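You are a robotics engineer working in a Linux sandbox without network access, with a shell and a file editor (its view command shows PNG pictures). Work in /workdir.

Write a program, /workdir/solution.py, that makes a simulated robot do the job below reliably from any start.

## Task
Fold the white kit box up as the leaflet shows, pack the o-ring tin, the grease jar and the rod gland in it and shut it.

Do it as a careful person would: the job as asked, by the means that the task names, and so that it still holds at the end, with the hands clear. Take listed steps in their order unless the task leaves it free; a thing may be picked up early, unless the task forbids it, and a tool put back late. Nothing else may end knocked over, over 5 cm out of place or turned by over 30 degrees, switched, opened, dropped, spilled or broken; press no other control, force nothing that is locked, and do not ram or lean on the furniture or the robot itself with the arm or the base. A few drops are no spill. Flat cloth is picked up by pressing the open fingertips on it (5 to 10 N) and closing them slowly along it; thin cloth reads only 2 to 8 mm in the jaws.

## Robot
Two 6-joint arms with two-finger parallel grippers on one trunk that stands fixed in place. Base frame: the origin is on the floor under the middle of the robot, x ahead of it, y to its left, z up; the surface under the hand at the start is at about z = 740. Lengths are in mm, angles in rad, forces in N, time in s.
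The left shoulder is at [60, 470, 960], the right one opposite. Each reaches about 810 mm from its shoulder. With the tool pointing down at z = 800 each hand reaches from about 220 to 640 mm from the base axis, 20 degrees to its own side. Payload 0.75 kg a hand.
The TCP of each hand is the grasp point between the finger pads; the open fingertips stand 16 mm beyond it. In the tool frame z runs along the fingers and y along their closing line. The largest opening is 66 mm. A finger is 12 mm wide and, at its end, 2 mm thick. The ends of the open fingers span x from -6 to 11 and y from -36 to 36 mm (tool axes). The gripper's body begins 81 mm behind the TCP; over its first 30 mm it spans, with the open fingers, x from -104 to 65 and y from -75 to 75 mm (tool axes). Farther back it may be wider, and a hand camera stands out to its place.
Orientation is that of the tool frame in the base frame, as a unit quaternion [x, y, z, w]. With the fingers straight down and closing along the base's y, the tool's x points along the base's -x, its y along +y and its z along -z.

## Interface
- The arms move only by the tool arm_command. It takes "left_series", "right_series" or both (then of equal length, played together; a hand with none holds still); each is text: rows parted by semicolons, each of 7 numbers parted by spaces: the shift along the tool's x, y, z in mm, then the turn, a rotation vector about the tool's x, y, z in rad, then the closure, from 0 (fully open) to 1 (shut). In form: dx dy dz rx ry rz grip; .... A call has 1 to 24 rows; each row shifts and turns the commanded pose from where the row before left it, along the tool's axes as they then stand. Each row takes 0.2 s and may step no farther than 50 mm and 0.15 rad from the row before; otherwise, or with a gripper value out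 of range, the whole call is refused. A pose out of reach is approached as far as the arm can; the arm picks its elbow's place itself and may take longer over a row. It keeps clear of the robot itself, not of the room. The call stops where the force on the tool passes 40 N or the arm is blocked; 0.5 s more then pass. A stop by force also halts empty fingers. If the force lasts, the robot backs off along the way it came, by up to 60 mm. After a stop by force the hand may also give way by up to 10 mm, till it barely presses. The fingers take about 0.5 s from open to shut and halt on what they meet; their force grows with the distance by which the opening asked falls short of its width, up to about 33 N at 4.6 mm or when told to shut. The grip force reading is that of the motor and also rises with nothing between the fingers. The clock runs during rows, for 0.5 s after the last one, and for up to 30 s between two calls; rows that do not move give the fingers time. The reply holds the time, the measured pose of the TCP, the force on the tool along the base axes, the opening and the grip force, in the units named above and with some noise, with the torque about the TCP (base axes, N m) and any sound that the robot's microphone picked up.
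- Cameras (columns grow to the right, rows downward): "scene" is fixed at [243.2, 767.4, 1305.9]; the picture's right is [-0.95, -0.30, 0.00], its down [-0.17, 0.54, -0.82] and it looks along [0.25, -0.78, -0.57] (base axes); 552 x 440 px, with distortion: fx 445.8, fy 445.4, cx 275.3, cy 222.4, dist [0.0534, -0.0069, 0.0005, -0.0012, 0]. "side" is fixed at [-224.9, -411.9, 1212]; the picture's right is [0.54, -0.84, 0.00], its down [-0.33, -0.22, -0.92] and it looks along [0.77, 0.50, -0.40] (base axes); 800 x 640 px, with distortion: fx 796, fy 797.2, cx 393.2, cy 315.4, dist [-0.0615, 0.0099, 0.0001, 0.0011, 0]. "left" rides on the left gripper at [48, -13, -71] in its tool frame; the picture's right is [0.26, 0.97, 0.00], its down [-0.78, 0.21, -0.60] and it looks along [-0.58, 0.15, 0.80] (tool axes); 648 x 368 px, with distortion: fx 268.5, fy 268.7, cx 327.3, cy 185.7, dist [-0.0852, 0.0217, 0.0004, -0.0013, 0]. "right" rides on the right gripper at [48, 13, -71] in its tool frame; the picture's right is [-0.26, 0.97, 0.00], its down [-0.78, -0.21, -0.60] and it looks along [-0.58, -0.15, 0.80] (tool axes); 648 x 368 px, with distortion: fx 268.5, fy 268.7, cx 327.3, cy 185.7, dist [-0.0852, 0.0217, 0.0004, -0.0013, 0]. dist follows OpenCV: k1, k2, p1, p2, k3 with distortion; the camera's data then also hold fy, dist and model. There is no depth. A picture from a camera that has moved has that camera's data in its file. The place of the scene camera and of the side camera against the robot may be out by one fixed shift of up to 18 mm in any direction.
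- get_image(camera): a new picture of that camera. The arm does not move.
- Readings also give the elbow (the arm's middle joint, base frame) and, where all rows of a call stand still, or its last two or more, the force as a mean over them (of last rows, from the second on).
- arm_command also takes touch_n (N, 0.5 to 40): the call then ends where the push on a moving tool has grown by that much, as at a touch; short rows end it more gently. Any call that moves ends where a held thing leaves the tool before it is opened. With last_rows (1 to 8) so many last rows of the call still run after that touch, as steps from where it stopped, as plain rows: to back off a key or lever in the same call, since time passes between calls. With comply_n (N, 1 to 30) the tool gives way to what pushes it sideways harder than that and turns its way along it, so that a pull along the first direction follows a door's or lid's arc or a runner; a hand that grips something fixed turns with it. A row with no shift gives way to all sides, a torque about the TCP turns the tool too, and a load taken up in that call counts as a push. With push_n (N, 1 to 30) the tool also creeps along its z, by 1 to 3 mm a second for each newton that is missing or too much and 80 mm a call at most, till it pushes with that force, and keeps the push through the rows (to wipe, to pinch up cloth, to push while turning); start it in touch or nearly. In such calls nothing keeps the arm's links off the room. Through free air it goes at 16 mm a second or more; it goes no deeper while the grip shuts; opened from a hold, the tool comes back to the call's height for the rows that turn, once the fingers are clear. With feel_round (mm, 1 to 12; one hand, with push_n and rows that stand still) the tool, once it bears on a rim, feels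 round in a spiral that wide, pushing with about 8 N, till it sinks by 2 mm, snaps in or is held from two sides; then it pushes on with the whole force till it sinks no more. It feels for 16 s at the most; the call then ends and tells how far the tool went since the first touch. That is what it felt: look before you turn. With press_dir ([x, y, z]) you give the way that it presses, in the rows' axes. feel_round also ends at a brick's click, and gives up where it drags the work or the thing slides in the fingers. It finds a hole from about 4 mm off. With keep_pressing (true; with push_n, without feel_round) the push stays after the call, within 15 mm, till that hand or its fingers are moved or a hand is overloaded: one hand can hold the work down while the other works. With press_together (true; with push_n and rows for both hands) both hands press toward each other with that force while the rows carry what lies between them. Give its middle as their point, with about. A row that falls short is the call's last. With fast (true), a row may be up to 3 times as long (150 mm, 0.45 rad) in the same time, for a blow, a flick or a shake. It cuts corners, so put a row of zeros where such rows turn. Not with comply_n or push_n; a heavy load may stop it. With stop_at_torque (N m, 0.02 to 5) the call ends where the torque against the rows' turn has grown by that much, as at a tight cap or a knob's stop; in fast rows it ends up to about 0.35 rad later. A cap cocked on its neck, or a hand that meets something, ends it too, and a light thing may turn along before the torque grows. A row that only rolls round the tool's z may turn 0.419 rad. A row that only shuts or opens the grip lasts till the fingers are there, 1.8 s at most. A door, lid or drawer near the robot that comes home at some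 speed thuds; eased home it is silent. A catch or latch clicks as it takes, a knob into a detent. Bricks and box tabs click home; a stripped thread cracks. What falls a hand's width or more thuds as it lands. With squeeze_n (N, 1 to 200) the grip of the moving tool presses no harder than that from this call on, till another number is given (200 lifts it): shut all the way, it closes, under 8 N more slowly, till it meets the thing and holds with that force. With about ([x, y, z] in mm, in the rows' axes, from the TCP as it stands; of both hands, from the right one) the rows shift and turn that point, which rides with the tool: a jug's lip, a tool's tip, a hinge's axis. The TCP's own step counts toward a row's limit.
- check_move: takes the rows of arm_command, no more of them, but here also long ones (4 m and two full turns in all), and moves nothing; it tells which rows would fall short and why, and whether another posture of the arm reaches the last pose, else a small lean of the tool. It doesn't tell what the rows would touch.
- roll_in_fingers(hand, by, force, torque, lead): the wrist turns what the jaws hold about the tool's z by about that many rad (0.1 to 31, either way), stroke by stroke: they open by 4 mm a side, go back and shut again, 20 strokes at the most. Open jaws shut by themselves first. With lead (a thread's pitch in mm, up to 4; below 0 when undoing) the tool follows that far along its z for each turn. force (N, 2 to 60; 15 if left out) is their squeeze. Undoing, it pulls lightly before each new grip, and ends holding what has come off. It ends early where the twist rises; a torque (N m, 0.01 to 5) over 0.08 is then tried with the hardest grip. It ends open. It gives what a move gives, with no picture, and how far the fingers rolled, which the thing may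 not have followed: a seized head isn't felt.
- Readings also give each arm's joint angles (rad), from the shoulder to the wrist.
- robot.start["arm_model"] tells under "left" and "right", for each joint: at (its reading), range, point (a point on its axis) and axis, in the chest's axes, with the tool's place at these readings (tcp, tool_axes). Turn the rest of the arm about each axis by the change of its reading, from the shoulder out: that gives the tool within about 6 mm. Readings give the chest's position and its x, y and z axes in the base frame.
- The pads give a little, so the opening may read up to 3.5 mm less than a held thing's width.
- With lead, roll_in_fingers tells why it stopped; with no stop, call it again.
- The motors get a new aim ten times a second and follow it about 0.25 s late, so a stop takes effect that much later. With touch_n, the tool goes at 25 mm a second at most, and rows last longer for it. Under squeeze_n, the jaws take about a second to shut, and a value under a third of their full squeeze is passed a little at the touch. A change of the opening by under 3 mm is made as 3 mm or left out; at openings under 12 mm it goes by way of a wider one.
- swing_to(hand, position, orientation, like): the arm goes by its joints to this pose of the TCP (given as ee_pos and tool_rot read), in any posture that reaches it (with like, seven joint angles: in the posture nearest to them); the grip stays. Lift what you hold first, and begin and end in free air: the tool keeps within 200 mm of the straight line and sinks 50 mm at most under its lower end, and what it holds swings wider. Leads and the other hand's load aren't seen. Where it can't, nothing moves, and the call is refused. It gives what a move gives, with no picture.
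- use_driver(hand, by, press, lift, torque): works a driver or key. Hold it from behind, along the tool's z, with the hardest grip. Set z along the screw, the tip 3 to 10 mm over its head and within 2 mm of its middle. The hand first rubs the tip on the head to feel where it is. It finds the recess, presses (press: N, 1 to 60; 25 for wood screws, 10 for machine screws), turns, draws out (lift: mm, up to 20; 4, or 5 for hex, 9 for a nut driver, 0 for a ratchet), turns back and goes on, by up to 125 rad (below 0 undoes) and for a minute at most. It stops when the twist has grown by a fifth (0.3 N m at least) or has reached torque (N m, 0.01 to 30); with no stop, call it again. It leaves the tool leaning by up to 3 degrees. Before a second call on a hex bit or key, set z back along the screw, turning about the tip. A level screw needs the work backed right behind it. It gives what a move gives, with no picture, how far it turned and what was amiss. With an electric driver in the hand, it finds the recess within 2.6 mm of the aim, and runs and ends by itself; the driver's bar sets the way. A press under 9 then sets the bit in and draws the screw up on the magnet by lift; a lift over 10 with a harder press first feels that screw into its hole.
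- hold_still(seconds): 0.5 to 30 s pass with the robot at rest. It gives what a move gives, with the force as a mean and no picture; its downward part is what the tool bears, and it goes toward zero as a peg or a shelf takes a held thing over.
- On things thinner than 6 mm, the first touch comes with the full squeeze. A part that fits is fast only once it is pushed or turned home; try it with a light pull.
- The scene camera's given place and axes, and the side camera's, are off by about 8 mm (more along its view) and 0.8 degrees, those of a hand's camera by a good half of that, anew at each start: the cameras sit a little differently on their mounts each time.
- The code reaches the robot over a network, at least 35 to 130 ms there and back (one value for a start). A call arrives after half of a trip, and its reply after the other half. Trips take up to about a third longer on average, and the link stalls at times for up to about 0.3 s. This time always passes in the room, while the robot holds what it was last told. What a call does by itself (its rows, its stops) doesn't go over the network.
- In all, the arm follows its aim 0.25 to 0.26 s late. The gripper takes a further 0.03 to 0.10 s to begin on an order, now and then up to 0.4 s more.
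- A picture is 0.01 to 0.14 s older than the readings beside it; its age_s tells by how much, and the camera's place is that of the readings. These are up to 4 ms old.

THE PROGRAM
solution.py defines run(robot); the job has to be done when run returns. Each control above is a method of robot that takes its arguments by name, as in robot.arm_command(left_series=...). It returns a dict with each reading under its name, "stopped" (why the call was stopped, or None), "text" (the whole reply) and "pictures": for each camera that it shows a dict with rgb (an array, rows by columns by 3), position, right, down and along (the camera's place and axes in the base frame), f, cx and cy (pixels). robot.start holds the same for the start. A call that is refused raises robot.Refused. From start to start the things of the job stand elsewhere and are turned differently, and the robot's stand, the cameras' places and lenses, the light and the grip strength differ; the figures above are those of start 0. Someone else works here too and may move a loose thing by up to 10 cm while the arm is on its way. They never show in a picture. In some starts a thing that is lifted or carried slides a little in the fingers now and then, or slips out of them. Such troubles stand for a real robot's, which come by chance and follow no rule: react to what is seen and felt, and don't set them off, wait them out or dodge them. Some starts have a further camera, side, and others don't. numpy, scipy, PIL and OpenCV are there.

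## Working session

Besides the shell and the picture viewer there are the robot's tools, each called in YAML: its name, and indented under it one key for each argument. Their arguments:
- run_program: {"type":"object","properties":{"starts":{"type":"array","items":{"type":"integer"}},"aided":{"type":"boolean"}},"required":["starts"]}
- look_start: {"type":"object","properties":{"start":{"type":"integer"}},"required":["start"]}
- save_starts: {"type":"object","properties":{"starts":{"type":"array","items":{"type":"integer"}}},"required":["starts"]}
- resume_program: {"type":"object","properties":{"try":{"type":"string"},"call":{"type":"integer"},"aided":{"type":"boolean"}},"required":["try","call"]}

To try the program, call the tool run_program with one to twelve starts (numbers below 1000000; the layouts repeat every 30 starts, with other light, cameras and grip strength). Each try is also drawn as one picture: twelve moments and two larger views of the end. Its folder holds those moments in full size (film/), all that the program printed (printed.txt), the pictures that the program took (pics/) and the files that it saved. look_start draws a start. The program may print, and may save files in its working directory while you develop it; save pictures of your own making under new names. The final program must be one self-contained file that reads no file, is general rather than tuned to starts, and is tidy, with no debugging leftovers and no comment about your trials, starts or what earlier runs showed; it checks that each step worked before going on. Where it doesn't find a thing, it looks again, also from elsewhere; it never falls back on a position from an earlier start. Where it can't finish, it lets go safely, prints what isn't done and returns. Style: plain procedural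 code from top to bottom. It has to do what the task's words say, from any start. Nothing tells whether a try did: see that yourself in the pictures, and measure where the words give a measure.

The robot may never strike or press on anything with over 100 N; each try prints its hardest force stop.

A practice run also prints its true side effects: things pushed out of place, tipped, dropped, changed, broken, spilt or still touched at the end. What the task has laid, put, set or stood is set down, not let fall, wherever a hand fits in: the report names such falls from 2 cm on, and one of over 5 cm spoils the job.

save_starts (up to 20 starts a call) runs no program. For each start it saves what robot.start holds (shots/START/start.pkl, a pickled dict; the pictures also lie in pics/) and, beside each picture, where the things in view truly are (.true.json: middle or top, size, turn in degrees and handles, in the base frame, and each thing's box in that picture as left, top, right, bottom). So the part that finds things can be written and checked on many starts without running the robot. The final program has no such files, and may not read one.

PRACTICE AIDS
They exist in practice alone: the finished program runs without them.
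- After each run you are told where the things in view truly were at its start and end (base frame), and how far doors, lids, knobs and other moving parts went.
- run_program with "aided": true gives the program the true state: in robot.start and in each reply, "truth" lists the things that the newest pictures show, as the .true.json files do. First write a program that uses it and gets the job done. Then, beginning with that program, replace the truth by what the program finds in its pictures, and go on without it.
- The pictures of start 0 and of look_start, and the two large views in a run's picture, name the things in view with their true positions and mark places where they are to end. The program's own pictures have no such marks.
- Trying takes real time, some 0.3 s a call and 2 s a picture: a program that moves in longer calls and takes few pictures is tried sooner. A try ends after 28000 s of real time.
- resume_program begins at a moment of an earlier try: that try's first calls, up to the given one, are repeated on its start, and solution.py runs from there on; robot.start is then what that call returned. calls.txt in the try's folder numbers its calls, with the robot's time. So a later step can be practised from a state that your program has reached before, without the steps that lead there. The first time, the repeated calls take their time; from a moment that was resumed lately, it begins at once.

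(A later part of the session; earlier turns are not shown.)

```bash
cd /workdir && cat src/e_steps.py
```

```text
# ---------------------------------------------------------------- moves that many steps share

# Where on the table (x, y, turn) the arms reach best for each part of the job.
NEAR_SIDE_PLACE, FAR_SIDE_PLACE, FRONT_PLACE = (435, 40, 0), (343, 18, 0), (370, 25, 0)
LID_PLACE, PACKING_PLACE = (355, 55, -15), (365, -10, -15)


def until(done, step, what, tries=4, checks=(look,)):
    """Do a step and check it, as often as it takes to work."""
    S.vigour = 1.0
    for _ in range(tries):
        if done():
            return
        try:
            step()
        except Failed as reason:
            print('%s: %s; trying again' % (what, reason))
            let_go()
        for check in checks:
            check()
    if not done():
        raise GiveUp(what)


def withdraw(*hands):
    """Straight up, then to the waiting poses."""
    for hand in hands:
        move(hand, [within_reach(hand, raised(S.goal[hand], max(15, TABLE + 120 - S.goal[hand][2, 3])))], 20)
    travel({hand: READY[hand] for hand in hands}, OPEN)


def let_go():
    """Loosen the jaws and draw the hands back out of whatever they were doing."""
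    for _ in range(3):
        try:
            busy = [hand for hand in HANDS if np.linalg.norm(S.goal[hand][:3, 3] - READY[hand][:3, 3]) > 20]
            for hand in busy:
                play({hand: [row(within_reach(hand, tool(hand), 600), S.opening[hand])]}, yielding=True)
                if S.reply[hand + '_opening'] > 0.5:
                    jaws(hand, min(OPEN, S.reply[hand + '_opening'] + 14), squeeze_n=200)
                move(hand, [within_reach(hand, backed(S.goal[hand], 55))], 12)
            if busy:
                withdraw(*busy)
            return
        except Failed as reason:
            print('drawing back: %s' % reason)


def come_down(hand, T, opening):
    travel({hand: raised(T, max(20, TABLE + 120 - T[2, 3]))}, opening)
    glance(hand)
    move(hand, [T], 20)


def smooth(keys, step=6):
    """Rows that lead through key rows in small steps."""
    path = [keys[0]]
    for (A, opening_a, force_a), (B, opening_b, force_b) in zip(keys, keys[1:]):
        poses = line(A, B, step, 0.08)
        for T, u in zip(poses, np.arange(1, len(poses) + 1) / len(poses)):
            path.append(row(T, opening_a + (opening_b - opening_a) * u, force_a + (force_b - force_a) * u))
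    return path


def from_box(path):
    return [row(S.box @ T, opening, S.box[:3, :3] @ force) for T, opening, force in path]


def here(hand):
    return row(inverse(S.box) @ S.goal[hand], S.opening[hand])


def work(hand, path, brace=0.0, yielding=False):
    """Follow rows given in the box frame. With brace, the hand that holds the box down leans against the push."""
    paths = {hand: from_box(path)}
    if brace:
        helper = other(hand)
        S.drift[helper] = np.zeros(6)
        paths[helper] = [row(S.goal[helper], S.opening[helper], -S.pressure * UP - brace * force * (1, 1, 0))
                         for _, _, force in paths[hand]]
    play(paths, yielding)


def tip_at(R, point):
    return pose(R, np.asarray(point, float) - R @ TIP)


def on_card(R, x, y):
    """The pose at which the shut fingertips touch flat card with their lowest corner."""
    return tip_at(R, (x, y, CARD + abs(R[2, 0]) * TIP_WIDTH / 2 + abs(R[2, 1]) * 2.1))


def hold_down(hand, T, force):
    """Press the shut fingertips on the card at a pose in the box frame; whether the table bears them there."""
    T = S.box @ T
    come_down(hand, raised(T, 10), 0)
    free = S.reply[hand + '_wrist_force'][2]
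    play({hand: [row(raised(T, z), 0) for z in (6, 3, 0)] + [row(T, 0, -force * k * UP) for k in (0.2, 0.5, 1, 1)]})
    for depth in (1.5, 3, 4.5):
        if S.reply[hand + '_wrist_force'][2] < free + 5 and tool(hand)[2, 3] > T[2, 3] - 5:
            play({hand: [row(raised(T, -depth), 0, -force * UP)] * 2})
    S.pressure, S.anchor = force, apply(tool(hand), TIP)
    return tool(hand)[2, 3] > T[2, 3] - 5


def follow(hand):
    """The box goes where the fingertips that hold it down have gone."""
    tip = apply(tool(hand), TIP)
    S.box, S.anchor = shift(*(tip - S.anchor)[:2]) @ S.box, tip


def pinch(hand, what, least, most):
    if not least <= jaws(hand, 0) <= most:
        raise Failed('the jaws missed the %s' % what)


def cramped(T):
    """By how much the hand's body at a low pose comes too near the robot's own front."""
    corners = [(x, s * y, z) for x, y, z in ((65, 22, -66), (65, 22, -92), (32, 75, -81), (-32, 75, -81)) for s in (1, -1)]
    return max(0, 205 - apply(T, corners)[:, 0].min())


def lies_at(place, within=12):
    off = between(on_table(*place), S.box)
    return np.linalg.norm(off[3:]) < within and abs(off[2]) < within / 200


# ---------------------------------------------------------------- sliding the blank

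def places_toward(place):
    a, b = box_state(), np.array([np.radians(place[2]), *place[:2]])
    count = int(max(np.linalg.norm(b[1:] - a[1:]) / 10, abs(b[0] - a[0]) * 25)) + 3
    return [box_at(state) for state in np.linspace(a, a + 1.08 * (b - a), count)]


def dragging_poses(hand, places):
    """Poses of a fingertip that rides on the blank through places: at the spot that the arm reaches best,
    and at one farther in from the table's edge."""
    def riding(point, tilt):
        return raised(on_card(leaning(heading(hand, point), tilt), *point[:2]), TABLE)

    def least_tilt(point):
        return next((tilt for tilt in range(40) if stretch(hand, riding(point, tilt)) < 510), 40)

    if hand == 'left':
        spots = [(x, y) for x in (0, -55, 55) for y in (200, 150, 260)]
    elif S.angles['front wall'] < 5:
        spots = [(0, -115), (0, -60), (0, -170), (-55, -115), (-55, -170), (55, -115), (55, -170)]
    else:
        spots = [(0, 0), (-55, 0), (55, 0)]
    choices = []
    for x, y in spots:
        points = np.array([apply(B, (x, y, 0)) for B in places])
        tilts = np.linspace(least_tilt(points[0]), least_tilt(points[-1]), len(points))
        poses = [riding(point, tilt) for point, tilt in zip(points, tilts)]
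        far = max(0, max(stretch(hand, T) for T in poses) - 520)
        tight = max(cramped(T) for T in poses) + max(0, points[:, 0].max() - 520)
        outlying = np.linalg.norm(points[0, :2] - NEAR_SIDE_PLACE[:2])
        choices.append((3 * len(choices) + tilts.max() + far + 3 * tight, outlying, poses))
    return [min(choices, key=lambda choice: choice[0] + weight * choice[1])[2] for weight in (0, 1.5)]


def slide_blank(place):
    places, paths = places_toward(place), {}
    for hand in ('right', 'left'):
        poses, farther_in = dragging_poses(hand, places)
        if not hold_down(hand, inverse(S.box) @ poses[0], 8):
            move(hand, [raised(poses[0], 20)])
            poses = farther_in
            hold_down(hand, inverse(S.box) @ poses[0], 8)
        poses = [raised(T, S.goal[hand][2, 3] - poses[0][2, 3]) for T in poses]
        way = poses[-1][:3, 3] - poses[0][:3, 3]
        force = -8 * UP + 3 * way / (np.linalg.norm(way) + 2)
        paths[hand] = [row(T, 0, force) for T in poses + poses[-1:]] + [row(poses[-1], 0, -6 * UP)]
    play(paths)
    S.box = places[-1]
    withdraw(*HANDS)


def blank_lies_at(place):
    """Whether the blank is where the next move needs it; if not, it is slid there, to be looked at again."""
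    if lies_at(place):
        return True
    slide_blank(place)
    return False


# ---------------------------------------------------------------- the side walls

def hinge(point, outward, ahead, tilt, skew):
    """A crease of the floor, and how the open hand stands astride it: tilted along it toward ahead."""
    outward, ahead = np.array([*outward, 0.0]), np.array([*ahead, 0.0])
    return SimpleNamespace(point=np.array([*point, 0.0]), outward=outward, ahead=ahead, tilt=tilt, skew=skew,
                           outer=np.sign(np.cross(UP, ahead) @ outward))


def astride(crease, lean):
    """Tool axes astride a crease, leaning outward so that the outer finger is the lower."""
    return (rz(crease.skew * crease.outer) @ turn(np.cross(UP, crease.outward), lean)
            @ turn(np.cross(crease.ahead, UP), crease.tilt) @ pointing(-UP, np.cross(UP, crease.ahead)))


def finger_corner(crease, R, offset):
    """From the TCP to the lower corner of the fingertip that stands at an offset outward."""
    corners = [R @ (TIP + (x, crease.outer * offset, 0)) for x in (-TIP_WIDTH / 2, TIP_WIDTH / 2)]
    return min(corners, key=lambda corner: corner[2])


def outer_tip(crease, r, z, lean, push=0.0, lift=0.0, opening=OPEN):
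    """A row with the outer fingertip r out from the crease and z up, pushing inward and lifting."""
    R = astride(crease, lean)
    T = pose(R, crease.point + r * crease.outward + z * UP - finger_corner(crease, R, opening / 2))
    return row(T, opening, lift * UP - push * crease.outward)


def take_edge(hand, crease):
    """Slide the outer fingertip along the table to the side's cut edge, set the inner one on the floor, and squeeze."""
    keys = ((6, 7, 6, 0, 0), (6, 3, 6, 0, 0), (6, 0, 6, 0, 1), (6, 0, 6, 0, 2), (3, 0, 6, 2, 2), (0, 0, 6, 2, 2), (-3, 0, 6, 2, 2),
            (-3, 0, 6, 2, 2), (-3, 0, 4, 2, 2), *((-3, 0, 2.3, 2, down) for down in (4, 7, 10, 12, 13.5, 13.5)))
    work(hand, [outer_tip(crease, WALL + r, z, lean, push, -down) for r, z, lean, push, down in keys])
    jaws(hand, 46, 1, squeeze_n=9)


def lever(creases, angles, heights=(0,), efforts=(1,)):
    """Turn hands (hand -> crease) about their inner fingertips, which press on the floor."""
    paths = {hand: [] for hand in creases}
    for hand, crease in creases.items():
        for angle, z, effort in np.broadcast(angles, heights, efforts):
            R = astride(crease, 2.3 - angle)
            T = pose(R, crease.point - 16 * crease.outward + (CARD + z) * UP - finger_corner(crease, R, -OPEN / 2))
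            paths[hand] += from_box([row(T, S.opening[hand], -effort * (14 * UP + 1.5 * crease.outward))])
    play(paths, yielding=True)


def leave_edge(creases, angle):
    lever(creases, angle, 0, (0.8, 0.6, 0.4))
    S.opening.update({hand: min(OPEN, S.reply[hand + '_opening'] + 1) for hand in creases})
    lever(creases, angle, (0, 5, 12), 0)
    for hand in creases:
        jaws(hand, OPEN, 1, squeeze_n=200)


def lever_up(s):
    """One hand lifts the side a little by its cut edge, so that both get a full hold on that edge.
    Turning both then bends the crease, and the side stays off the table."""
    creases = {hand: hinge((s * SIDE_X, e * 74), (s, 0), (0, -e), 23 - e, 4) for hand, e in zip(HANDS, (1, -1))}
    first = {'left': creases['left']}
    for hand in HANDS:
        come_down(hand, S.box @ outer_tip(creases[hand], WALL + 6, 12, 6)[0], OPEN)
    take_edge('left', creases['left'])
    expect(side(s), 16)
    lever(first, (1, 3, 5, 7.5))
    fingers(s, 'left')
    take_edge('right', creases['right'])
    leave_edge(first, 7.5)
    take_edge('left', creases['left'])
    fingers(s, 'right')
    lever(creases, np.linspace(1, 28, 14))
    fingers(s, 'left')
    fingers(s, 'right')
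    wait(2)
    leave_edge(creases, 28)
    withdraw(*HANDS)


def fold_over(hand, crease, angle, weight, shove):
    """Push a side up from its angle and far past upright, so that it springs back to upright."""
    def over(a, lean, push, lift):
        r, z = 0.76 * WALL * polar(a)
        return outer_tip(crease, r, z + CARD, lean, push, lift, 30)

    if angle < 40:
        keys = [outer_tip(crease, WALL + 10, 12, 12), outer_tip(crease, WALL + 6, 2.5, 12),
                outer_tip(crease, WALL * 0.88, 2.5, 12), outer_tip(crease, WALL * 0.75, WALL * 0.3, 12, 2),
                outer_tip(crease, WALL * 0.4, WALL * 0.5, 12, 3, 0, 48)]
    else:
        r = WALL * polar(angle)[0]
        keys = [outer_tip(crease, r + 24, WALL * 0.6, 12), outer_tip(crease, r * 0.5 + 6, WALL * 0.6, 12, 2, 0, 48)]
    come_down(hand, S.box @ keys[0][0], OPEN)
    follow(other(hand))
    keys += [over(a, 12 + (a - 90) * 0.2, *(polar(a)[::-1] * a / 33)) for a in (90, 104, 118, 132)]
    work(hand, smooth(keys), 0.5)
    follow(other(hand))
    path = [over(132 + 18 * u, 21, shove, -4 - weight * u) for u in np.linspace(0, 1, 7)]
    work(hand, path, 0.5)
    wait(4)
    keys = [outer_tip(crease, r, z, lean, opening=opening) for r, z, lean, opening in
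            ((-WALL * 0.4, WALL * 0.65, 18, 30), (0, WALL * 0.8, 15, 30), (18, WALL * 0.8, 10, 40), (18, WALL + 25, 5, 40))]
    work(hand, smooth(path[-1:] + keys, 12), 0.3)


def stand_side(s):
    hand, angle = 'right' if s < 0 else 'left', S.angles[side(s)]
    if s < 0:
        crease, weight, shove = hinge((-SIDE_X, -20), (-1, 0), (0, 1), 20, 4), 12, 2.5
        hold_down('left', on_card(ry(-10) @ rx(-36) @ rz(115) @ DOWN, 35, 10), 16)
    else:
        crease, weight, shove = hinge((SIDE_X, 40), (1, 0), (0, -1), 38, 4), 10, 0
        hold_down('right', on_card(ry(-11) @ rx(34) @ rz(17) @ DOWN, -35, 10), 16)
    expect(side(s), 88)
    expect(ear(s, 1), -32)
    expect(ear(s, -1), -32)
    fold_over(hand, crease, angle, weight, shove)
    withdraw(hand, other(hand))


def raise_side(s):
    flat = S.angles[side(s)] < 8
    if blank_lies_at(NEAR_SIDE_PLACE if s < 0 else FRONT_PLACE if flat else FAR_SIDE_PLACE):
        lever_up(s) if flat else stand_side(s)


# ---------------------------------------------------------------- the ears

def edge_grip(name, angles, point, toward, flip):
    """The pose (box frame) that takes a panel by its faces at a point, the fingers pointing along it."""
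    R = pointing(np.array([*toward, 0.0]), flip * UP)
    return panel_pose(name, angles) @ pose(R, (*point, CARD / 2) - R[:, 0] * TIP[0])


def ear_grip(s, e, angle, radius, depth):
    angles = {side(s): np.clip(S.angles[side(s)], 86, 90), ear(s, e): angle}
    return edge_grip(ear(s, e), angles, (s * (147.5 - depth), e * (83.3 + radius)), (-s, 0), -e)


def take_from_above(hand, T, opening, what, least=0.8, most=5):
    T = S.box @ T
    come_down(hand, raised(T, 42), opening)
    move(hand, [T], 12)
    pinch(hand, what, least, most)


def turn_ear(s, e):
    if not blank_lies_at(FAR_SIDE_PLACE if s > 0 else FRONT_PLACE):
        return
    hand, helper = ('left', 'right') if e > 0 else ('right', 'left')
    x, y, tilt = (45, -120, 30) if e > 0 else (0, 200, 10)
    hold_down(helper, on_card(S.box[:3, :3].T @ leaning(heading(helper, apply(S.box, (x, y, 0))), tilt), x, y), 12)
    angle = max(S.angles[ear(s, e)], -8 if s < 0 else -22)
    take_from_above(hand, ear_grip(s, e, angle, 45, 4), 58, 'ear')
    expect(ear(s, e), 89)
    work(hand, [row(ear_grip(s, e, a, 45, 4), 0) for a in np.linspace(angle, 157, int((157 - angle) / 8) + 2)])
    wait(4)
    work(hand, [row(ear_grip(s, e, a, 45, 4), 0) for a in np.linspace(157, 90, 9)])
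    jaws(hand, 26)
    withdraw(hand, helper)


# ---------------------------------------------------------------- the front wall

FRONT = hinge((0, -END_Y), (0, -1), (1, 0), 12, 0)
FRONT_PANELS = ('front wall', 'wall top', 'inner wall')
< truncated lines 355-522 >
...9:
        stand_front_wall()
    else:
        tip_tray()


# ---------------------------------------------------------------- the back wall, the wings and the flap

def wall_grip(x, tilt):
    return tip_at(ry(-tilt) @ DOWN, (x, WALL_Y, 18))


def take_front_wall(hand, x, tilt):
    take_from_above(hand, wall_grip(x, tilt), 40, 'front wall', 5, 13)


def leave_front_wall(hand):
    jaws(hand, 33)
    withdraw(hand)


def carry_box(place):
    take_front_wall('right', 0, 12)
    target = on_table(*place) @ wall_grip(0, 12)
    move('right', [raised(S.goal['right'], 3), raised(target, 3), target], 12, 1)
    S.box = on_table(*place)
    leave_front_wall('right')


def raise_back_wall():
    """Tip the tray onto its back while the lid lies on the table; the back wall then stays well up."""
    take_front_wall('left', -15, 8)
    expect('back wall', 33)
    expect('lid', -1)
    path = [about((0, END_Y, CARD / 2), rx(-a)) @ wall_grip(-15, 8) for a in np.linspace(0, 92, 24)]
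    work('left', [row(T, 0, -2 * UP) for T in path])
    wait(3)
    work('left', [row(T, 0) for T in path[::-1]])
    leave_front_wall('left')


def lid_panel_grip(name, angle):
    angles = {**S.angles, name: angle}
    if name == 'lid flap':
        return edge_grip(name, angles, (0, 333), polar(-80), -1)
    s = 1 if name == wing(1) else -1
    return edge_grip(name, angles, (s * 129.5, 274), polar(-90 - s * np.interp(angle, (105, 140), (4, 26))), s)


def bend(name, farthest, rest):
    """Take a wing or the flap by its faces and bend it so far that it springs back to rest."""
    angle = S.angles[name]
    T = S.box @ lid_panel_grip(name, angle)
    travel({'left': pose(leaning(-90, 35), (390, 350, 1000))}, 46)
    travel({'left': backed(T, 60)})
    move('left', [T], 12)
    pinch('left', name, 0.8, 5)
    expect(name, rest)
    work('left', [row(lid_panel_grip(name, a), 0) for a in np.linspace(angle, farthest, int((farthest - angle) / 6) + 3)])
    wait(4)
    work('left', [row(lid_panel_grip(name, a), 0) for a in np.linspace(farthest, rest, 10)])
    jaws('left', 26)
    move('left', [backed(S.goal['left'], 70)], 20)


# name: how far it is bent, where it comes to rest, the least angle that will do
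LID_BENDS = {wing(1): (168, 91, 85), wing(-1): (168, 91, 85), 'lid flap': (124, 70, 60)}


def unbent():
    return [name for name, (_, _, least) in LID_BENDS.items() if S.angles[name] < least]


def bend_wings_and_flap():
    take_front_wall('right', 0, 12)
    for name in unbent():
        bend(name, *LID_BENDS[name][:2])
    travel({'left': pose(leaning(-90, 35), (390, 350, 1000))})
    travel({'left': READY['left']}, OPEN)
    leave_front_wall('right')


# ---------------------------------------------------------------- the tin, the jar and the gland

def item_grip(point, direction, tilt):
    """The right hand's pose round an item that stands on point (x, y, z), the fingertips just clear of the ground."""
    R = leaning(direction, tilt)
    return pose(R, np.asarray(point, float) + 11 * UP - R @ (TIP[0], 0, 9))


def best_grip(name, point, tilts):
    """Direction and tilt for an item at a point: as upright as the reach allows, the fingers clear of the other items."""
    choices = []
    for swing in range(-80, 81, 20):
        direction = heading('right', point) + swing
        fingers = [point[:2] + r * polar(direction + 90) for r in (-42, 42)]
        room = min(np.linalg.norm(f - p[:2]) - ITEMS[n][0] / 2 for f in fingers for n, p in S.items.items() if n != name)
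        for tilt in tilts:
            T = item_grip(point, direction, tilt)
            twist, bend = np.degrees(backward('right', T)[3:5])
            awkward = (max(0, abs(twist) - 95) + 3 * max(0, 24 - bend) + 4 * (swing < 0)) * (tilt > 8)
            strain = max(0, 20 - room) + max(0, stretch('right', T) - 570) + cramped(T) + awkward
            choices.append((abs(swing) / 20 + tilt / 2 + strain, direction, tilt))
    return min(choices)[1:]


def look_down_on(name, T):
    """From behind a pose that would grip an item, see just where it stands; gives how far off that is."""
    travel({'right': backed(T, 90) @ shift(x=6)}, OPEN)
    fit, point = spot_item(hand_view('right'), name, S.items[name], 110)
    judge_items({name: (fit, point)})
    if fit < 0.55:
        raise Failed('the %s is not where it should be' % name)
    off, S.items[name] = np.linalg.norm(point - S.items[name]), point
    return off


def pick_up(name, least_tilt=8):
    """Take an item in the right hand; gives the hand's tilt."""
    for _ in range(4):
        direction, tilt = best_grip(name, S.items[name], range(least_tilt, 45, 4))
        if look_down_on(name, item_grip(S.items[name], direction, tilt)) < 15:
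            break
    T = item_grip(S.items[name], direction, tilt)
    move('right', [raised(T, 50), T], 12)
    if abs(jaws('right', 0, 5) - ITEMS[name][0] + 1.5) > 5:
        raise Failed('the jaws missed the %s' % name)
    return tilt


def carrying_height(T):
    """Just enough to clear the other items, and the box's walls once they stand."""
    x, y, _ = abs(apply(inverse(S.box), T[:3, 3]))
    return np.interp(max(x - SIDE_X, y - END_Y), (55, 95), (72 if S.locked else 36, 36))


def put_down(name, point, direction, tilt):
    """Carry the held item to a point and set it down there."""
    start, T = S.goal['right'], item_grip(point, direction, tilt)
    path = [raised(P, start[2, 3] - P[2, 3] + carrying_height(P)) for P in [start] + by_joints('right', T)]
    move('right', path[:-1], 18)
    travel({'right': path[-1]})
    if S.reply['right_opening'] < ITEMS[name][0] - 8:
        raise Failed('the %s slipped out' % name)
    move('right', [raised(T, 10)])
    move('right', [raised(T, -1)], 4, 1)
    jaws('right', min(OPEN, ITEMS[name][0] + 11))
    S.items[name] = np.array([*point[:2], TABLE])
    move('right', [raised(T, 75)])
    look_down_on(name, T)
    withdraw('right')


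def tilt_to_reach(point):
    return next((tilt for tilt in range(8, 44, 4)
                 if stretch('right', item_grip(point, heading('right', point), tilt)) < 570), 44)


def in_the_way(name, points, spare=10):
    """Whether an item at points would hinder the box or the hands that work on it."""
    margin = ITEMS[name][0] / 2 + spare
    if S.locked:
        x, y, _ = abs(apply(inverse(S.box), points)).T
        return np.maximum(x - SIDE_X, y - END_Y) < 50 + margin
    x, y, _ = np.array([apply(inverse(B), points) for B in places_toward(NEAR_SIDE_PLACE)]).T
    swept = (y > -margin - np.where(abs(x) < 98 + margin, 202, 143)) & (abs(x) < 150 + margin)
    return swept.any(-1) | (points[..., 1] > -margin - np.where(points[..., 0] < 535 + margin, 205, 110))


def parking_places(name):
    """Bare spots on the table beside the work, each with its cost and the tilt that reaches it."""
    points, clearances = bare_table(S.items[name])
    free = (clearances > ITEMS[name][0] / 2 + 12) & (points[:, 0] >= 320) & (points[:, 1] > -400)
    free &= ~in_the_way(name, points, 22)
    places = []
    for point, clearance in zip(points[free], clearances[free]):
        tilt = tilt_to_reach(point + (15, 0, 0))
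        room = min(np.linalg.norm(point - p) for n, p in S.items.items() if n != name)
        cost = np.linalg.norm(point - S.items[name]) / 30 + max(0, 95 - room) + max(0, 50 - clearance) + tilt - 8
        if tilt <= (8 if S.locked else 32):
            places.append((cost, tilt, *point))
    return sorted(places)


def park(name):
    """Move an item aside, to where the right hand reaches it well; whether there is room for it."""
    places = parking_places(name)
    if not places or places[0][0] > 20:
        find_items(len(ITEM_VIEWS))
        places = parking_places(name)
    if places:
        point = np.array(places[0][2:])
        put_down(name, point, *best_grip(name, point, [pick_up(name, places[0][1])]))
    return bool(places)


def in_box(name):
    x, y, _ = apply(inverse(S.box), S.items[name])
    return abs(x) < 85 and abs(y) < 75


def packing_place(name):
    """The item's own place on the box's floor, or the nearest one that the other items leave free."""
    diameter, _, own = ITEMS[name]
    others = [(apply(inverse(S.box), S.items[n])[:2], (ITEMS[n][0] + diameter) / 2) for n in ITEMS if n != name and in_box(n)]

    def cost(place):
        crowded = sum(max(0, apart + 4 - np.linalg.norm(np.subtract(place, p) * (1, 0.75))) for p, apart in others)
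        return 20 * crowded + np.linalg.norm(np.subtract(place, own))

    return apply(S.box, (*min([own] + [(x, y) for x in range(-52, 53, 4) for y in range(-28, 29, 4)], key=cost), CARD))


def pack(name):
    if tilt_to_reach(S.items[name]) == 8 or not park(name):
        tilt = pick_up(name)
        put_down(name, packing_place(name), np.degrees(box_state()[0]), tilt)


# ---------------------------------------------------------------- shutting

BACK = hinge((0, END_Y), (0, 1), (1, 0), 0, 0)
FACING_FRONT = rx(46) @ rz(-90) @ DOWN


def lean_over(lid):
    return min(68, 90 - lid + 17 * polar(lid)[1])


def behind_lid(wall, lid, reach, lean, push=0.0):
    """A row with the left hand's upper fingertip behind the lid, at a reach from its crease."""
    _, y, z = apply(panel_pose('lid', {'back wall': wall, 'lid': lid}), (0, 139.4 + reach, -1))
    across, rise = OPEN * polar(lean)
    return outer_tip(BACK, y - END_Y + across, z - rise, lean, push)


def over_lid(lid, push=0.0, down=0.0):
    """A row with the left hand astride the lid's crease: one fingertip behind the back wall, one on the lid."""
    return outer_tip(BACK, CARD / 2, 36, lean_over(lid), push, -down)


def before_front(y, z):
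    """The right hand's pose with both open fingertips toward the front wall."""
    return S.box @ tip_at(FACING_FRONT, (0, y, z))


def on_flap(lid, flap, push=0.0):
    """A row with the upper corners of the right hand's open fingertips on the flap."""
    point = apply(panel_pose('lid flap', {'back wall': 90, 'lid': lid, 'lid flap': flap}), (0, 330.6, 1.6))
    return row(tip_at(FACING_FRONT, point - FACING_FRONT[:, 0] * TIP_WIDTH / 2), OPEN, (0, push, 0))


def swing_lid_over():
    """The left hand stands the back wall up and lowers the lid most of the way, while the right one backs the box."""
    wall, lid = S.angles['back wall'], S.angles['lid']
    expect('back wall', 90)
    expect('lid', 90)
    lock(LID_BENDS)
    stop = before_front(-89, 36)
    travel({'right': raised(backed(stop, 40), 40)}, OPEN)
    move('right', [backed(stop, 15), stop], 10)
    reach = 135 if lid < 20 else 42
    start = S.box @ behind_lid(wall - 900 / (reach + WALL), lid, reach, 68)[0]
    travel({'left': pose(leaning(-90, 35), (390, 380, 1000))}, OPEN)
    travel({'left': backed(start, 55)})
    move('left', [start])
    work('left', [behind_lid(wall + (90 - wall) * u, lid, reach + (52 - reach) * u ** 2, 68 + (lean_over(lid) - 68) * u, 3 * u)
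                  for u in np.linspace(0, 1, 22)])
    peek()
    work('left', smooth([here('left')] + [over_lid(a, 2, 3) for a in np.linspace(max(30, min(lid + 5, 69)), 69, 10)], 4))
    S.pressure = 3


def tuck_flap():
    """The right fingertips bend the flap inward and draw it down behind the front wall; the left hand backs the box."""
    move('right', [before_front(-122, 42), before_front(-122, 92)], 10)
    peek()
    work('right', [on_flap(69, a, max(0, a - 70) / 11) for a in np.linspace(52, 110, 13)], 0.7)
    peek()
    play({'left': from_box([over_lid(a, 3, 4) for a in np.linspace(69, 80, 9)]),
          'right': from_box([on_flap(a, 110, 3.5) for a in np.linspace(69, 77.5, 9)])})
    peek()
    play({'left': from_box([over_lid(81, 3 - k, 7) for k in np.linspace(0, 3, 9)]),
          'right': from_box(smooth([on_flap(77.5, 110, 3.5), row(inverse(S.box) @ before_front(-100, 68), OPEN)], 4))})
    work('left', [over_lid(a, 0, 8) for a in (82, 84, 84)])
    lag = tool('left')[2, 3] - S.goal['left'][2, 3]
    note('* lag', lag)
    peek()
    if lag > 2:
        raise Failed('the flap does not go in')


def shut_lid():
    swing_lid_over()
    checkpoint('over')
    tuck_flap()
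    work('left', [over_lid(a, 0, 9) for a in (86, 88, 90, 90)])
    wait(3)
    peek()
    move('left', [backed(S.goal['left'], 40)], 5)
    move('right', [backed(S.goal['right'], 30)])
    withdraw('left', 'right')


# ---------------------------------------------------------------- the job

def begin(robot):
    S.robot, S.reply, S.clicks, S.vigour = robot, robot.start, 0, 1.0
    S.errors, S.box, S.items = np.zeros(24), None, {}
    S.angles, S.seen, S.unsure, S.locked = dict.fromkeys(NAMES, 0.0), dict.fromkeys(NAMES, 0.0), set(), set()
    S.drift, S.command, S.goal, S.trust, S.opening, S.mount = {}, {}, {}, {}, {}, {}
    for hand in HANDS:
        start_afresh(hand)
        S.command[hand], S.trust[hand], S.opening[hand] = pose(DOWN, S.command[hand][:3, 3]), 2, OPEN


def clear_the_way():
    def blocking():
        return sorted((S.items[name][1], name) for name in ITEMS if in_the_way(name, S.items[name]))

    find_items()
    until(lambda: not blocking(), lambda: park(blocking()[0][1]), 'making room for the blank', 8, (find_items,))
    look()


def fold_tray():
    until(lambda: lies_at(NEAR_SIDE_PLACE), lambda: slide_blank(NEAR_SIDE_PLACE), 'sliding the blank into reach')
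    calibrate(FINE_VIEWS, (0.02, 4, 4))
    checkpoint('fine')
    for s in (-1, 1):
        until(lambda: S.angles[side(s)] > 82, lambda: raise_side(s), 'folding up the ' + side(s), 12)
    checkpoint('sides')
    for s in (1, -1):
        for e in (1, -1):
            until(lambda: S.angles[ear(s, e)] > 78, lambda: turn_ear(s, e), 'turning in the ' + ear(s, e), 7)
    checkpoint('ears')
    until(latched, fold_front_wall, 'rolling the front wall', 13)
    lock([name for name in NAMES if name != 'back wall' and 'lid' not in name])
    checkpoint('front')


def fold_lid():
    until(lambda: lies_at(LID_PLACE), lambda: carry_box(LID_PLACE), 'moving the box into reach')
    until(lambda: S.angles['back wall'] > 26, raise_back_wall, 'folding up the back wall')
    checkpoint('back')
    until(lambda: not unbent(), bend_wings_and_flap, 'folding in the wings and the flap')
    checkpoint('lid')


def pack_and_shut():
    until(lambda: lies_at(PACKING_PLACE), lambda: carry_box(PACKING_PLACE), 'moving the box to the items')
    find_items()
    for name in (*ITEMS, *ITEMS):
        until(lambda: in_box(name), lambda: pack(name), 'packing the ' + name, 5, (look, find_items))
    checkpoint('packed')
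    until(lambda: S.angles['back wall'] + S.angles['lid'] > 174, shut_lid, 'shutting the lid')


def run(robot):
    begin(robot)
    try:
        survey()
        checkpoint('coarse')
        clear_the_way()
        fold_tray()
        fold_lid()
        pack_and_shut()
        print('The box is folded, packed and shut.')
    except (Failed, GiveUp) as reason:
        let_go()
        print('Not done: %s, and the steps after it.' % reason)
```

```bash
cd /workdir && sed -n 350,526p src/e_steps.py
```

```text
# ---------------------------------------------------------------- the front wall

FRONT = hinge((0, -END_Y), (0, -1), (1, 0), 12, 0)
FRONT_PANELS = ('front wall', 'wall top', 'inner wall')


def rolled():
    """How far the inner wall is turned against the front wall."""
    return S.angles['wall top'] + S.angles['inner wall']


def hold_floor():
    hold_down('left', on_card(rx(-30) @ pointing(-UP, np.array([0.0, 1.0, 0.0])), 0, 40), 14)


def tip_tray():
    """Tip the tray forward by an ear: that bends the front wall's crease, and the wall then stays off the table."""
    grip = ear_grip(-1, -1, S.angles[ear(-1, -1)] - 3, 34, 16)
    take_from_above('right', grip, 36, 'ear')
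    expect('front wall', 16)
    path = [about((0, -END_Y, CARD / 2), rx(a)) @ grip for a in np.linspace(0, 40, 12)]
    work('right', [row(T, 0, -2 * UP) for T in path])
    wait(1)
    work('right', [row(T, 0) for T in path[::-1]])
    jaws('right', 33)
    withdraw('right')


def stand_front_wall():
    """Slip a finger under the front wall and push it upright; it springs back half way."""
    crease = hinge((0, -END_Y), (0, -1), (1, 0), 12, 4)
    keys = [outer_tip(crease, *key) for key in ((122, 12, 12), (116, 6, 15), (98, 6, 20), (90, 28, 20), (68, 45, 20, 1),
                                                (30, 45, 12, 2), (0, 45, 6, 3))]
    hold_floor()
    come_down('right', S.box @ keys[0][0], OPEN)
    expect('front wall', 47)
    work('right', smooth(keys, 8), 0.3)
    wait(1)
    keys = keys[-1:] + [outer_tip(crease, *key) for key in ((45, 45, 12), (80, 75, 12), (80, 125, 12), (160, 125, 20))]
    work('right', smooth(keys, 15), 0.3)
    withdraw('right', 'left')


def break_wall_top():
    """Take the inner wall by its faces and bend the crease at the top of the front wall."""
    def holding(wall, top, distance=37, opening=0, push=0.0):
        R = astride(FRONT, 90 - wall - top)
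        r, z = 52.9 * polar(wall) + distance * polar(wall + top)
        T = pose(R, FRONT.point + r * FRONT.outward + (z + CARD / 2) * UP - R[:, 0] * TIP[0])
        return row(T, opening, -push * (polar(wall)[0] * FRONT.outward + polar(wall)[1] * UP))

    wall, top = S.angles['front wall'], rolled()
    hold_floor()
    travel({'right': S.box @ holding(wall, top, 100)[0]}, 46)
    move('right', [S.box @ holding(wall, top)[0]])
    pinch('right', 'inner wall', 0.8, 5)
    expect('front wall', 41)
    expect('wall top', 48)
    expect('inner wall', 1)
    path = [holding(wall + (70 - wall) * u, top, push=12 * u) for u in (0.25, 0.5, 0.75, 1)]
    path += [holding(70, top + (42 - top) * u, push=12) for u in np.linspace(0, 1, 8)]
    work('right', path + [holding(70 - 45 * u, 42 + 55 * u, push=12 - 9 * u) for u in np.linspace(0, 1, 9)], 0.3)
    wait(3)
    work('right', [holding(25 + 18 * u, 97 - 47 * u) for u in np.linspace(0, 1, 6)])
    jaws('right', 40)
    move('right', [S.box @ holding(43, 50, 97)[0]])
    withdraw('right', 'left')


def inner_tip(r, z, lean, opening, push=0.0, down=0.0):
    """A row with the inner fingertip r out from the front crease and z up."""
    R = astride(FRONT, lean)
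    T = pose(R, FRONT.point + r * FRONT.outward + z * UP - R @ (TIP - (0, FRONT.outer * opening / 2, 0)))
    return row(T, opening, -down * UP - push * FRONT.outward)


def roll_inner_wall():
    """The outer finger stands the front wall up while the inner one rolls the inner wall over the ears."""
    keys = [inner_tip(*key) for key in (
        (70, 78, 32, 56), (20, 76, 32, 56, 1), (-10, 68, 32, 56, 2), (-45, 66, 32, 56, 3), (-42, 50, 22, 48, 2, 3),
        (-39, 34, 12, 43, 1, 4), (-33, 22, 5, 37, 0, 4), (-30, 14, 0, 33, 0, 2), (-31, 5, 0, 34, 0, 3))]
    hold_floor()
    travel({'right': S.box @ raised(keys[0][0], 42)}, 56)
    move('right', [S.box @ keys[0][0]], 20)
    follow('left')
    for name in FRONT_PANELS:
        expect(name, 90)
    work('right', smooth(keys[:4]), 0.3, yielding=True)
    tabs('up')
    work('right', smooth(keys[3:7], 3), 0.3, yielding=True)
    tabs('over')
    work('right', smooth(keys[6:], 3) + keys[-1:] * 2, yielding=True)
    tabs('low')
    play({'left': [row(raised(S.goal['left'], z), 0) for z in (0, 5, 15, 30)]}, yielding=True)
    pinch_layers()
    withdraw('left')
    catch_tabs()


def straddle_front_wall():
    """Come down round both layers of a front wall whose tabs are not home."""
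    keys = [inner_tip(-57, 11, 0, OPEN), inner_tip(-24, 11, 0, 34)]
    come_down('right', raised(S.box @ keys[0][0], 55), OPEN)
    for name in FRONT_PANELS:
        expect(name, 90)
    move('right', [S.box @ keys[0][0]], 8)
    work('right', smooth(keys, 2), yielding=True)
    pinch_layers()
    catch_tabs()


def pinch_layers():
    """Shut the jaws on both layers; where the tabs stick on the floor, easing off lets them ride up."""
    for _ in range(6):
        if jaws('right', 0, 6) < 11:
            break
        tabs('stuck')
        jaws('right', S.reply['right_opening'] + 5)
        wait(2)
    tabs('pinched')


def catch_tabs():
    """Slide the eased jaws down the two layers: that draws the tabs into the floor's slots."""
    for squeeze in (14, 8):
        closed = jaws('right', 0, 6, squeeze_n=squeeze) < 11
    _, y, z = apply(inverse(S.box) @ tool('right'), TIP)
    S.box = S.box @ shift(y=y - WALL_Y)
    for down in (3, 6, 9, 12):
        if closed and not S.clicks:
            T = tip_at(astride(FRONT, 0), (0, WALL_Y, max(4, z - down * 0.7)))
            work('right', [row(T, 0, -down * UP)] * 2, yielding=True)
            tabs('drawn %d' % down)
    play({'right': [row(tool('right'), 0)] * 2}, yielding=True)
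    jaws('right', S.reply['right_opening'] + 8, squeeze_n=200)
    move('right', [raised(S.goal['right'], 7)], 4, 1)
    jaws('right', OPEN)
    move('right', [raised(S.goal['right'], 80)])
    if closed:
        seat_tabs()
    withdraw('right')


def seat_tabs():
    """Push on top of the front wall, harder and harder, till the tabs are right home."""
    top = tip_at(leaning(90), (0, WALL_Y + 2, WALL + CARD + 1))
    travel({'right': S.box @ raised(top, 30)}, 0)
    work('right', [row(raised(top, z), 0) for z in (20, 12, 6, 3, 0)] + [row(top, 0, -4 * UP)])
    S.drift['right'][2] *= -0.7
    for down in (9, 13, 16, 19, 22):
        work('right', [row(top, 0, -down * UP)] * 2)
        note('* pressed', down, S.clicks)
        if (S.clicks and down >= 16) or np.linalg.norm(S.reply['right_wrist_force']) > 31:
            break


def latched():
    """The tabs have clicked, and the front wall, which would spring back by itself, stays up."""
    return S.clicks > 0 and S.angles['front wall'] > 78


def fold_front_wall():
    wall = S.angles['front wall']
    if not lies_at(FRONT_PLACE, 35):
        slide_blank(FRONT_PLACE)
    elif wall > 75 and rolled() > 115:
        straddle_front_wall()
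    elif rolled() > 30:
        roll_inner_wall()
    elif wall > 33:
        break_wall_top()
    elif wall > 9:
        stand_front_wall()
    else:
        tip_tray()
```

```bash
cd /workdir && cat src/a_geom.py src/b_arm.py
```

```text
"""Fold the white kit box, pack the o-ring tin, the grease jar and the rod gland in it, and shut it.

Lengths are in mm, angles in degrees (joints in rad), forces in N; a pose is a 4x4 matrix.
The box frame lies on the table under the middle of the box's floor, with y toward the lid.
"""
from types import SimpleNamespace

import cv2
import numpy as np
from scipy.ndimage import map_coordinates
from scipy.spatial.transform import Rotation

S = SimpleNamespace()       # what is known of the robot and the things; filled by begin()


class Failed(Exception):
    """A move was cut short or a step did not work; the step can be tried again."""


class GiveUp(Exception):
    """A step cannot be finished."""


# ---------------------------------------------------------------- geometry

TABLE = 740.0
UP = np.array([0.0, 0.0, 1.0])
DOWN = np.diag([-1.0, 1.0, -1.0])       # the tool pointing down, closing along y


def turn(axis, angle):
    return Rotation.from_rotvec(np.asarray(axis, float) * np.radians(angle)).as_matrix()


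def rx(angle):
    return turn((1, 0, 0), angle)


def ry(angle):
    return turn((0, 1, 0), angle)


def rz(angle):
    return turn((0, 0, 1), angle)


def unit(v):
    return np.asarray(v, float) / np.linalg.norm(v)


def polar(angle):
    return np.array([np.cos(np.radians(angle)), np.sin(np.radians(angle))])


def pose(R, p):
    T = np.eye(4)
    T[:3, :3], T[:3, 3] = R, p
    return T


def shift(x=0.0, y=0.0, z=0.0):
    return pose(np.eye(3), (x, y, z))


def about(point, R):
    return pose(R, np.asarray(point, float) - R @ point)


def inverse(T):
    return pose(T[:3, :3].T, -T[:3, :3].T @ T[:3, 3])


def apply(T, points):
    return np.asarray(points, float) @ T[:3, :3].T + T[:3, 3]


def nudge(x):
    """The small pose change given by a rotation vector (rad) and a shift."""
    return pose(Rotation.from_rotvec(x[:3]).as_matrix(), x[3:6])


def between(A, B):
    """The nudge that takes pose A to pose B."""
    D = inverse(A) @ B
    return np.r_[Rotation.from_matrix(D[:3, :3]).as_rotvec(), D[:3, 3]]


def on_table(x, y, yaw):
    return pose(rz(yaw), (x, y, TABLE))


def pointing(z, y):
    """Tool axes with the fingers along z, closing along y as nearly as can be."""
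    z = unit(z)
    y = unit(y - z * np.dot(y, z))
    return np.column_stack([np.cross(y, z), y, z])


def leaning(heading, tilt=0.0, roll=0.0):
    """Tool axes with the fingers tilted from straight down toward a heading."""
    return rz(heading) @ ry(-tilt) @ rz(roll) @ DOWN


def line(A, B, step, turn_step=0.11):
    """Poses from A (left out) to B, at most a step apart."""
    spin, way = between(A, B)[:3], B[:3, 3] - A[:3, 3]
    n = int(max(1, np.ceil(np.linalg.norm(way) / step), np.ceil(np.linalg.norm(spin) / turn_step)))
    return [pose(A[:3, :3] @ Rotation.from_rotvec(spin * u).as_matrix(), A[:3, 3] + way * u)
            for u in np.arange(1, n + 1) / n]


# ---------------------------------------------------------------- the box and what goes in it

CARD = 2.7                  # thickness
WALL = 53.0                 # height of the walls
SIDE_X, END_Y = 96.5, 86.6  # the floor's creases
WALL_Y = -83.2              # middle of the rolled front wall

# name: diameter, height, place in the box
ITEMS = {'o-ring tin': (53, 23, (-50, -8)), 'grease jar': (41, 24, (3, 14)), 'rod gland': (45, 22, (52, -8))}


def side(s):
    return 'right side' if s > 0 else 'left side'


def ear(s, e):
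    return ('right' if s > 0 else 'left') + (' back ear' if e > 0 else ' front ear')


def wing(s):
    return 'right lid wing' if s > 0 else 'left lid wing'


def make_panels():
    """name: parent panel, a point on its crease, the way outward from it, its outline; all as laid flat."""
    def both(half):
        return np.r_[half, np.array(half)[::-1] * (-1, 1)]

    panels = {
        'floor': (None, (0, 0), (1, 0), both([(SIDE_X, -END_Y), (SIDE_X, END_Y)])),
        'front wall': ('floor', (0, -END_Y), (0, -1), both([(97.8, -139.5), (97.8, -END_Y)])),
        'wall top': ('front wall', (0, -139.5), (0, -1), both([(94.1, -146.4), (94.1, -139.5)])),
        'inner wall': ('wall top', (0, -146.4), (0, -1), both(
            [(35, -197.8), (38, -200.8), (68, -200.8), (71, -197.8), (91.4, -197.8), (94.1, -146.4)])),
        'back wall': ('floor', (0, END_Y), (0, 1), both([(SIDE_X, END_Y), (SIDE_X, 139.4)])),
        'lid': ('back wall', (0, 139.4), (0, 1), both([(92, 139.4), (92, 302.6)])),
        'lid flap': ('lid', (0, 302.6), (0, 1), both([(86.3, 302.6), (75.3, 346)]))}
    for s in (1, -1):
        outline = np.array([(SIDE_X, -83.3), (149.5, -83.3), (149.5, 83.3), (SIDE_X, 83.3)])
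        panels[side(s)] = ('floor', (SIDE_X * s, 0), (s, 0), outline * (s, 1))
        outline = np.array([(99.3, 83.3), (147.5, 83.3), (147.5, 123), (138, 143), (99.3, 143)])
        for e in (1, -1):
            panels[ear(s, e)] = (side(s), (124 * s, 83.3 * e), (0, e), outline * (s, e))
        outline = np.array([(92, 143), (104.7, 150.2), (116, 159.4), (124, 170.7), (136.8, 195.3), (136.2, 278), (92, 295.6)])
        panels[wing(s)] = ('lid', (92 * s, 221.4), (s, 0), outline * (s, 1))
    return panels


PANELS = make_panels()


def panel_pose(name, angles):
    """What takes a panel from where it lies flat to where the creases' angles put it, in the box frame."""
    parent, point, outward, _ = PANELS[name]
    if parent is None:
        return np.eye(4)
    R = turn((outward[1], -outward[0], 0), angles.get(name, 0.0))
    return panel_pose(parent, angles) @ about((*point, CARD / 2), R)


# ---------------------------------------------------------------- the arms

HANDS = ('left', 'right')
SHOULDER = {'left': np.array([60.0, 470.0, 960.0]), 'right': np.array([60.0, -470.0, 960.0])}
UPPER_ARM, FOREARM, HAND, ELBOW_OFFSET = 305.9, 300.0, 199.8, 0.1958
OPEN = 66.0
TIP = np.array([2.8, 0.0, 16.07])       # between the fingertips, in the tool frame
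TIP_WIDTH = 9.8

# How far an arm may be off at the start: the offsets of its joints, then the turn and the shift of its stand.
ARM_DOUBT = np.array([0.03, 0.015, 0.02, 0.06, 0.035, 0.04, 0.01, 0.01, 0.005, 6, 6, 6])

# The joints are soft: how far each trails its aim through friction and gravity, and its stiffness (N mm/rad).
FRICTION = np.radians([0.13, 0.45, 0.5, 0.15, 0.22, 0.1])
LOAD_FRICTION = np.radians([0, 0.38, 0, 0, 0, 0])
SAG = np.radians([0, 0.57, 0.22, 0, 0.4, 0])
STIFFNESS = np.array([150, 200, 170, 60, 85, 40]) * 1e3


def other(hand):
    return 'left' if hand == 'right' else 'right'


def forward(hand, q):
    s = 1 if hand == 'right' else -1
    a = np.degrees(q + (0, ELBOW_OFFSET, -ELBOW_OFFSET, 0, 0, 0))
    upper = rz(s * a[0]) @ ry(a[1])
    fore = upper @ ry(a[2])
    R = fore @ rz(s * a[3]) @ ry(a[4]) @ rz(s * a[5])
    return pose(R, SHOULDER[hand] + UPPER_ARM * upper[:, 2] + FOREARM * fore[:, 2] + HAND * R[:, 2])


def stretch(hand, T):
    """How far the wrist is from the shoulder at a pose of the tool."""
    return np.linalg.norm(T[:3, 3] - HAND * T[:3, 2] - SHOULDER[hand])


def within_reach(hand, T, most=595):
    """The pose, drawn level toward the shoulder as far as the arm needs."""
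    while stretch(hand, T) > most:
        T = shift(*3 * unit((SHOULDER[hand] - T[:3, 3] + HAND * T[:3, 2])[:2])) @ T
    return T


def backward(hand, T):
    s = 1 if hand == 'right' else -1
    w = T[:3, 3] - HAND * T[:3, 2] - SHOULDER[hand]
    d = min(np.linalg.norm(w), UPPER_ARM + FOREARM - 0.1)
    swing = np.arctan2(w[1], w[0])
    lift = np.arctan2(np.hypot(w[0], w[1]), w[2])
    lift -= np.arccos((UPPER_ARM ** 2 + d * d - FOREARM ** 2) / (2 * UPPER_ARM * d))
    bend = np.pi - np.arccos((UPPER_ARM ** 2 + FOREARM ** 2 - d * d) / (2 * UPPER_ARM * FOREARM))
    M = (rz(np.degrees(swing)) @ ry(np.degrees(lift + bend))).T @ T[:3, :3]
    return np.array([s * swing, lift - ELBOW_OFFSET, bend + ELBOW_OFFSET, s * np.arctan2(M[1, 2], M[0, 2]),
                     np.arccos(np.clip(M[2, 2], -1, 1)), s * np.arctan2(M[2, 1], -M[2, 0])])


def heading(hand, point):
    return np.degrees(np.arctan2(point[1] - SHOULDER[hand][1], point[0] - SHOULDER[hand][0]))


def joints(hand):
    return np.array(S.reply[hand + '_joint angles'])[[0, 1, 3, 4, 5, 6]]


def read_pose(hand):
    return pose(Rotation.from_quat(S.reply[hand + '_tool_rot']).as_matrix(), S.reply[hand + '_ee_pos'])


def arm_errors(hand, errors=None):
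    """The calibration of an arm: where it truly stands, and the offsets of its joints."""
    e = (S.errors if errors is None else errors)[12 * HANDS.index(hand):]
    return shift(*SHOULDER[hand]) @ nudge(e[6:12]) @ shift(*-SHOULDER[hand]), e[:6]


def tool_at(hand, q, errors=None):
    stand, offsets = arm_errors(hand, errors)
    return stand @ forward(hand, q + offsets)


def tool(hand, errors=None):
    """Where the tool truly is. The read pose has finer steps than the joints' readings, so it is used too."""
    q = joints(hand)
    return tool_at(hand, q, errors) @ inverse(forward(hand, q)) @ read_pose(hand)


def joints_for(hand, T):
    stand, offsets = arm_errors(hand)
    return backward(hand, inverse(stand) @ T) - offsets


def lead(hand, q, force=None):
    """How far the joints' aim must run ahead for them to rest at q while the fingertips push with a force."""
    slope = q[1] + q[2]
    wrist = np.sin(slope) * np.cos(q[4]) + np.cos(slope) * np.sin(q[4]) * np.cos(q[3])
    elbow = np.sin(slope) + 0.25 * wrist
    load = np.array([0, 1.4 * np.sin(q[1] + ELBOW_OFFSET) + elbow, elbow, 0, wrist, 0])
    ahead = (FRICTION + LOAD_FRICTION * abs(load)) * S.drift[hand] - SAG * load
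    if force is not None and force.any():
        tip = apply(forward(hand, q), TIP)
        ahead += [(apply(forward(hand, q + d), TIP) - tip) @ force / 1e-5 for d in np.eye(6) * 1e-5] / STIFFNESS
    return ahead


def felt_command(hand):
    """The commanded pose that would explain where the free arm rests."""
    q = joints(hand)
    return forward(hand, q + lead(hand, q)) @ inverse(forward(hand, q)) @ read_pose(hand)


def start_afresh(hand):
    """After a stop the arm holds still where it is, and earlier commands no longer count."""
    S.drift[hand] = np.zeros(6)
    S.command[hand], S.goal[hand], S.trust[hand] = felt_command(hand), tool(hand), 0


def heard(reply):
    S.clicks += reply['text'].count('click')
    return reply


def send(series, yielding=False, **options):
    """One arm_command. series: hand -> rows of (shift, turn, opening). With yielding, what the jaws hold may give way."""
    text = {hand + '_series': '; '.join(' '.join('%.5f' % v for v in (*r[:6], 1 - r[6] / OPEN)) for r in rows)
            for hand, rows in series.items()}
    try:
        S.reply = heard(S.robot.arm_command(**text, **options))
    except S.robot.Refused as refusal:
        S.reply = {**S.reply, 'stopped': str(refusal)}
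    if S.reply['stopped'] or 'out of reach' in S.reply['text']:
        for hand, rows in series.items():
            start_afresh(hand)
            S.opening[hand] = rows[0][6]
        reason = S.reply['stopped'] or 'a pose is out of reach'
        if 'force' in reason:
            S.vigour = max(0.7, 0.88 * S.vigour)
        if not (yielding and 'held thing' in reason):
            raise Failed(reason)
        return False
    return True


def row(T, opening, force=(0, 0, 0)):
    """A point of a path: the tool's pose, the jaws' opening and the force to push with."""
    return T, opening, np.array(force, float)


def steps_to(hand, start, path):
    """The commanded poses that bring the soft arm along a path of true poses."""
    before, commands = joints_for(hand, start), []
    for T, _, force in path:
        q = joints_for(hand, T)
        if stretch(hand, T) > 603 or abs(q[5]) > 3.05:
            raise Failed('a pose is out of reach')
        S.drift[hand] = np.clip(S.drift[hand] + (q - before) / np.radians(0.1), -1, 1)
        commands.append(forward(hand, q + lead(hand, q, S.vigour * force)))
        before = q
    return commands


def play(paths, yielding=False):
    """Move along paths (hand -> rows, base frame)."""
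    count = max(len(path) for path in paths.values())
    paths = {hand: path + path[-1:] * (count - len(path)) for hand, path in paths.items()}
    commands = {hand: steps_to(hand, S.goal[hand], path) for hand, path in paths.items()}
    series = {hand: [] for hand in paths}
    for i in range(count):
        parts = max(len(line(S.command[hand], commands[hand][i], 49, 0.148)) for hand in paths)
        for hand, path in paths.items():
            step = between(S.command[hand], commands[hand][i]) / parts
            series[hand] += [(*Rotation.from_rotvec(-j * step[:3]).apply(step[3:]), *step[:3], path[i][1])
                             for j in range(parts)]
            S.command[hand], S.goal[hand], S.opening[hand] = commands[hand][i], path[i][0], path[i][1]
    for i in range(0, len(series[hand]), 24):
        if not send({hand: rows[i:i + 24] for hand, rows in series.items()}, yielding):
            break


def jaws(hand, opening, rows=3, **options):
    """Work the jaws with the arm at rest; gives the opening that they reach."""
    send({hand: [(0, 0, 0, 0, 0, 0, opening)] * rows}, True, **options)
    S.opening[hand] = opening
    return S.reply[hand + '_opening']


def wait(seconds):
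    S.reply = heard(S.robot.hold_still(seconds=seconds))


def move(hand, poses, step=15, settle=0):
    """Go in straight lines through poses."""
    path, last = [], S.goal[hand]
    for T in poses:
        path += [row(P, S.opening[hand]) for P in line(last, T, step)]
        last = T
    play({hand: path + path[-1:] * settle})


def by_joints(hand, T):
    """Poses that lead to a pose with all the joints turning evenly."""
    a, b = joints_for(hand, S.goal[hand]), joints_for(hand, T)
    n = int(max(1, np.ceil(max(abs(b - a) / (0.07, 0.07, 0.09, 0.11, 0.11, 0.12)))))
    return [tool_at(hand, a + (b - a) * i / n) for i in range(1, n + 1)]


def travel(goals, opening=None):
    """Go through free air (goals: hand -> pose), and learn from where the arms come to rest."""
    paths = {}
    for hand, T in goals.items():
        poses = by_joints(hand, T)
        paths[hand] = [row(P, S.opening[hand] if opening is None else opening) for P in poses + poses[-1:]]
    play(paths)
    for hand in goals:
        if abs(S.drift[hand][1:3]).min() > 0.99:
            off = between(S.command[hand], felt_command(hand))
            S.trust[hand] = min(S.trust[hand] + 1, 4) if np.linalg.norm(off[3:]) < 10 else 1
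            S.command[hand] = S.command[hand] @ nudge(off / S.trust[hand])


def raised(T, height):
    return shift(z=height) @ T


def backed(T, distance):
    return T @ shift(z=-distance)
```

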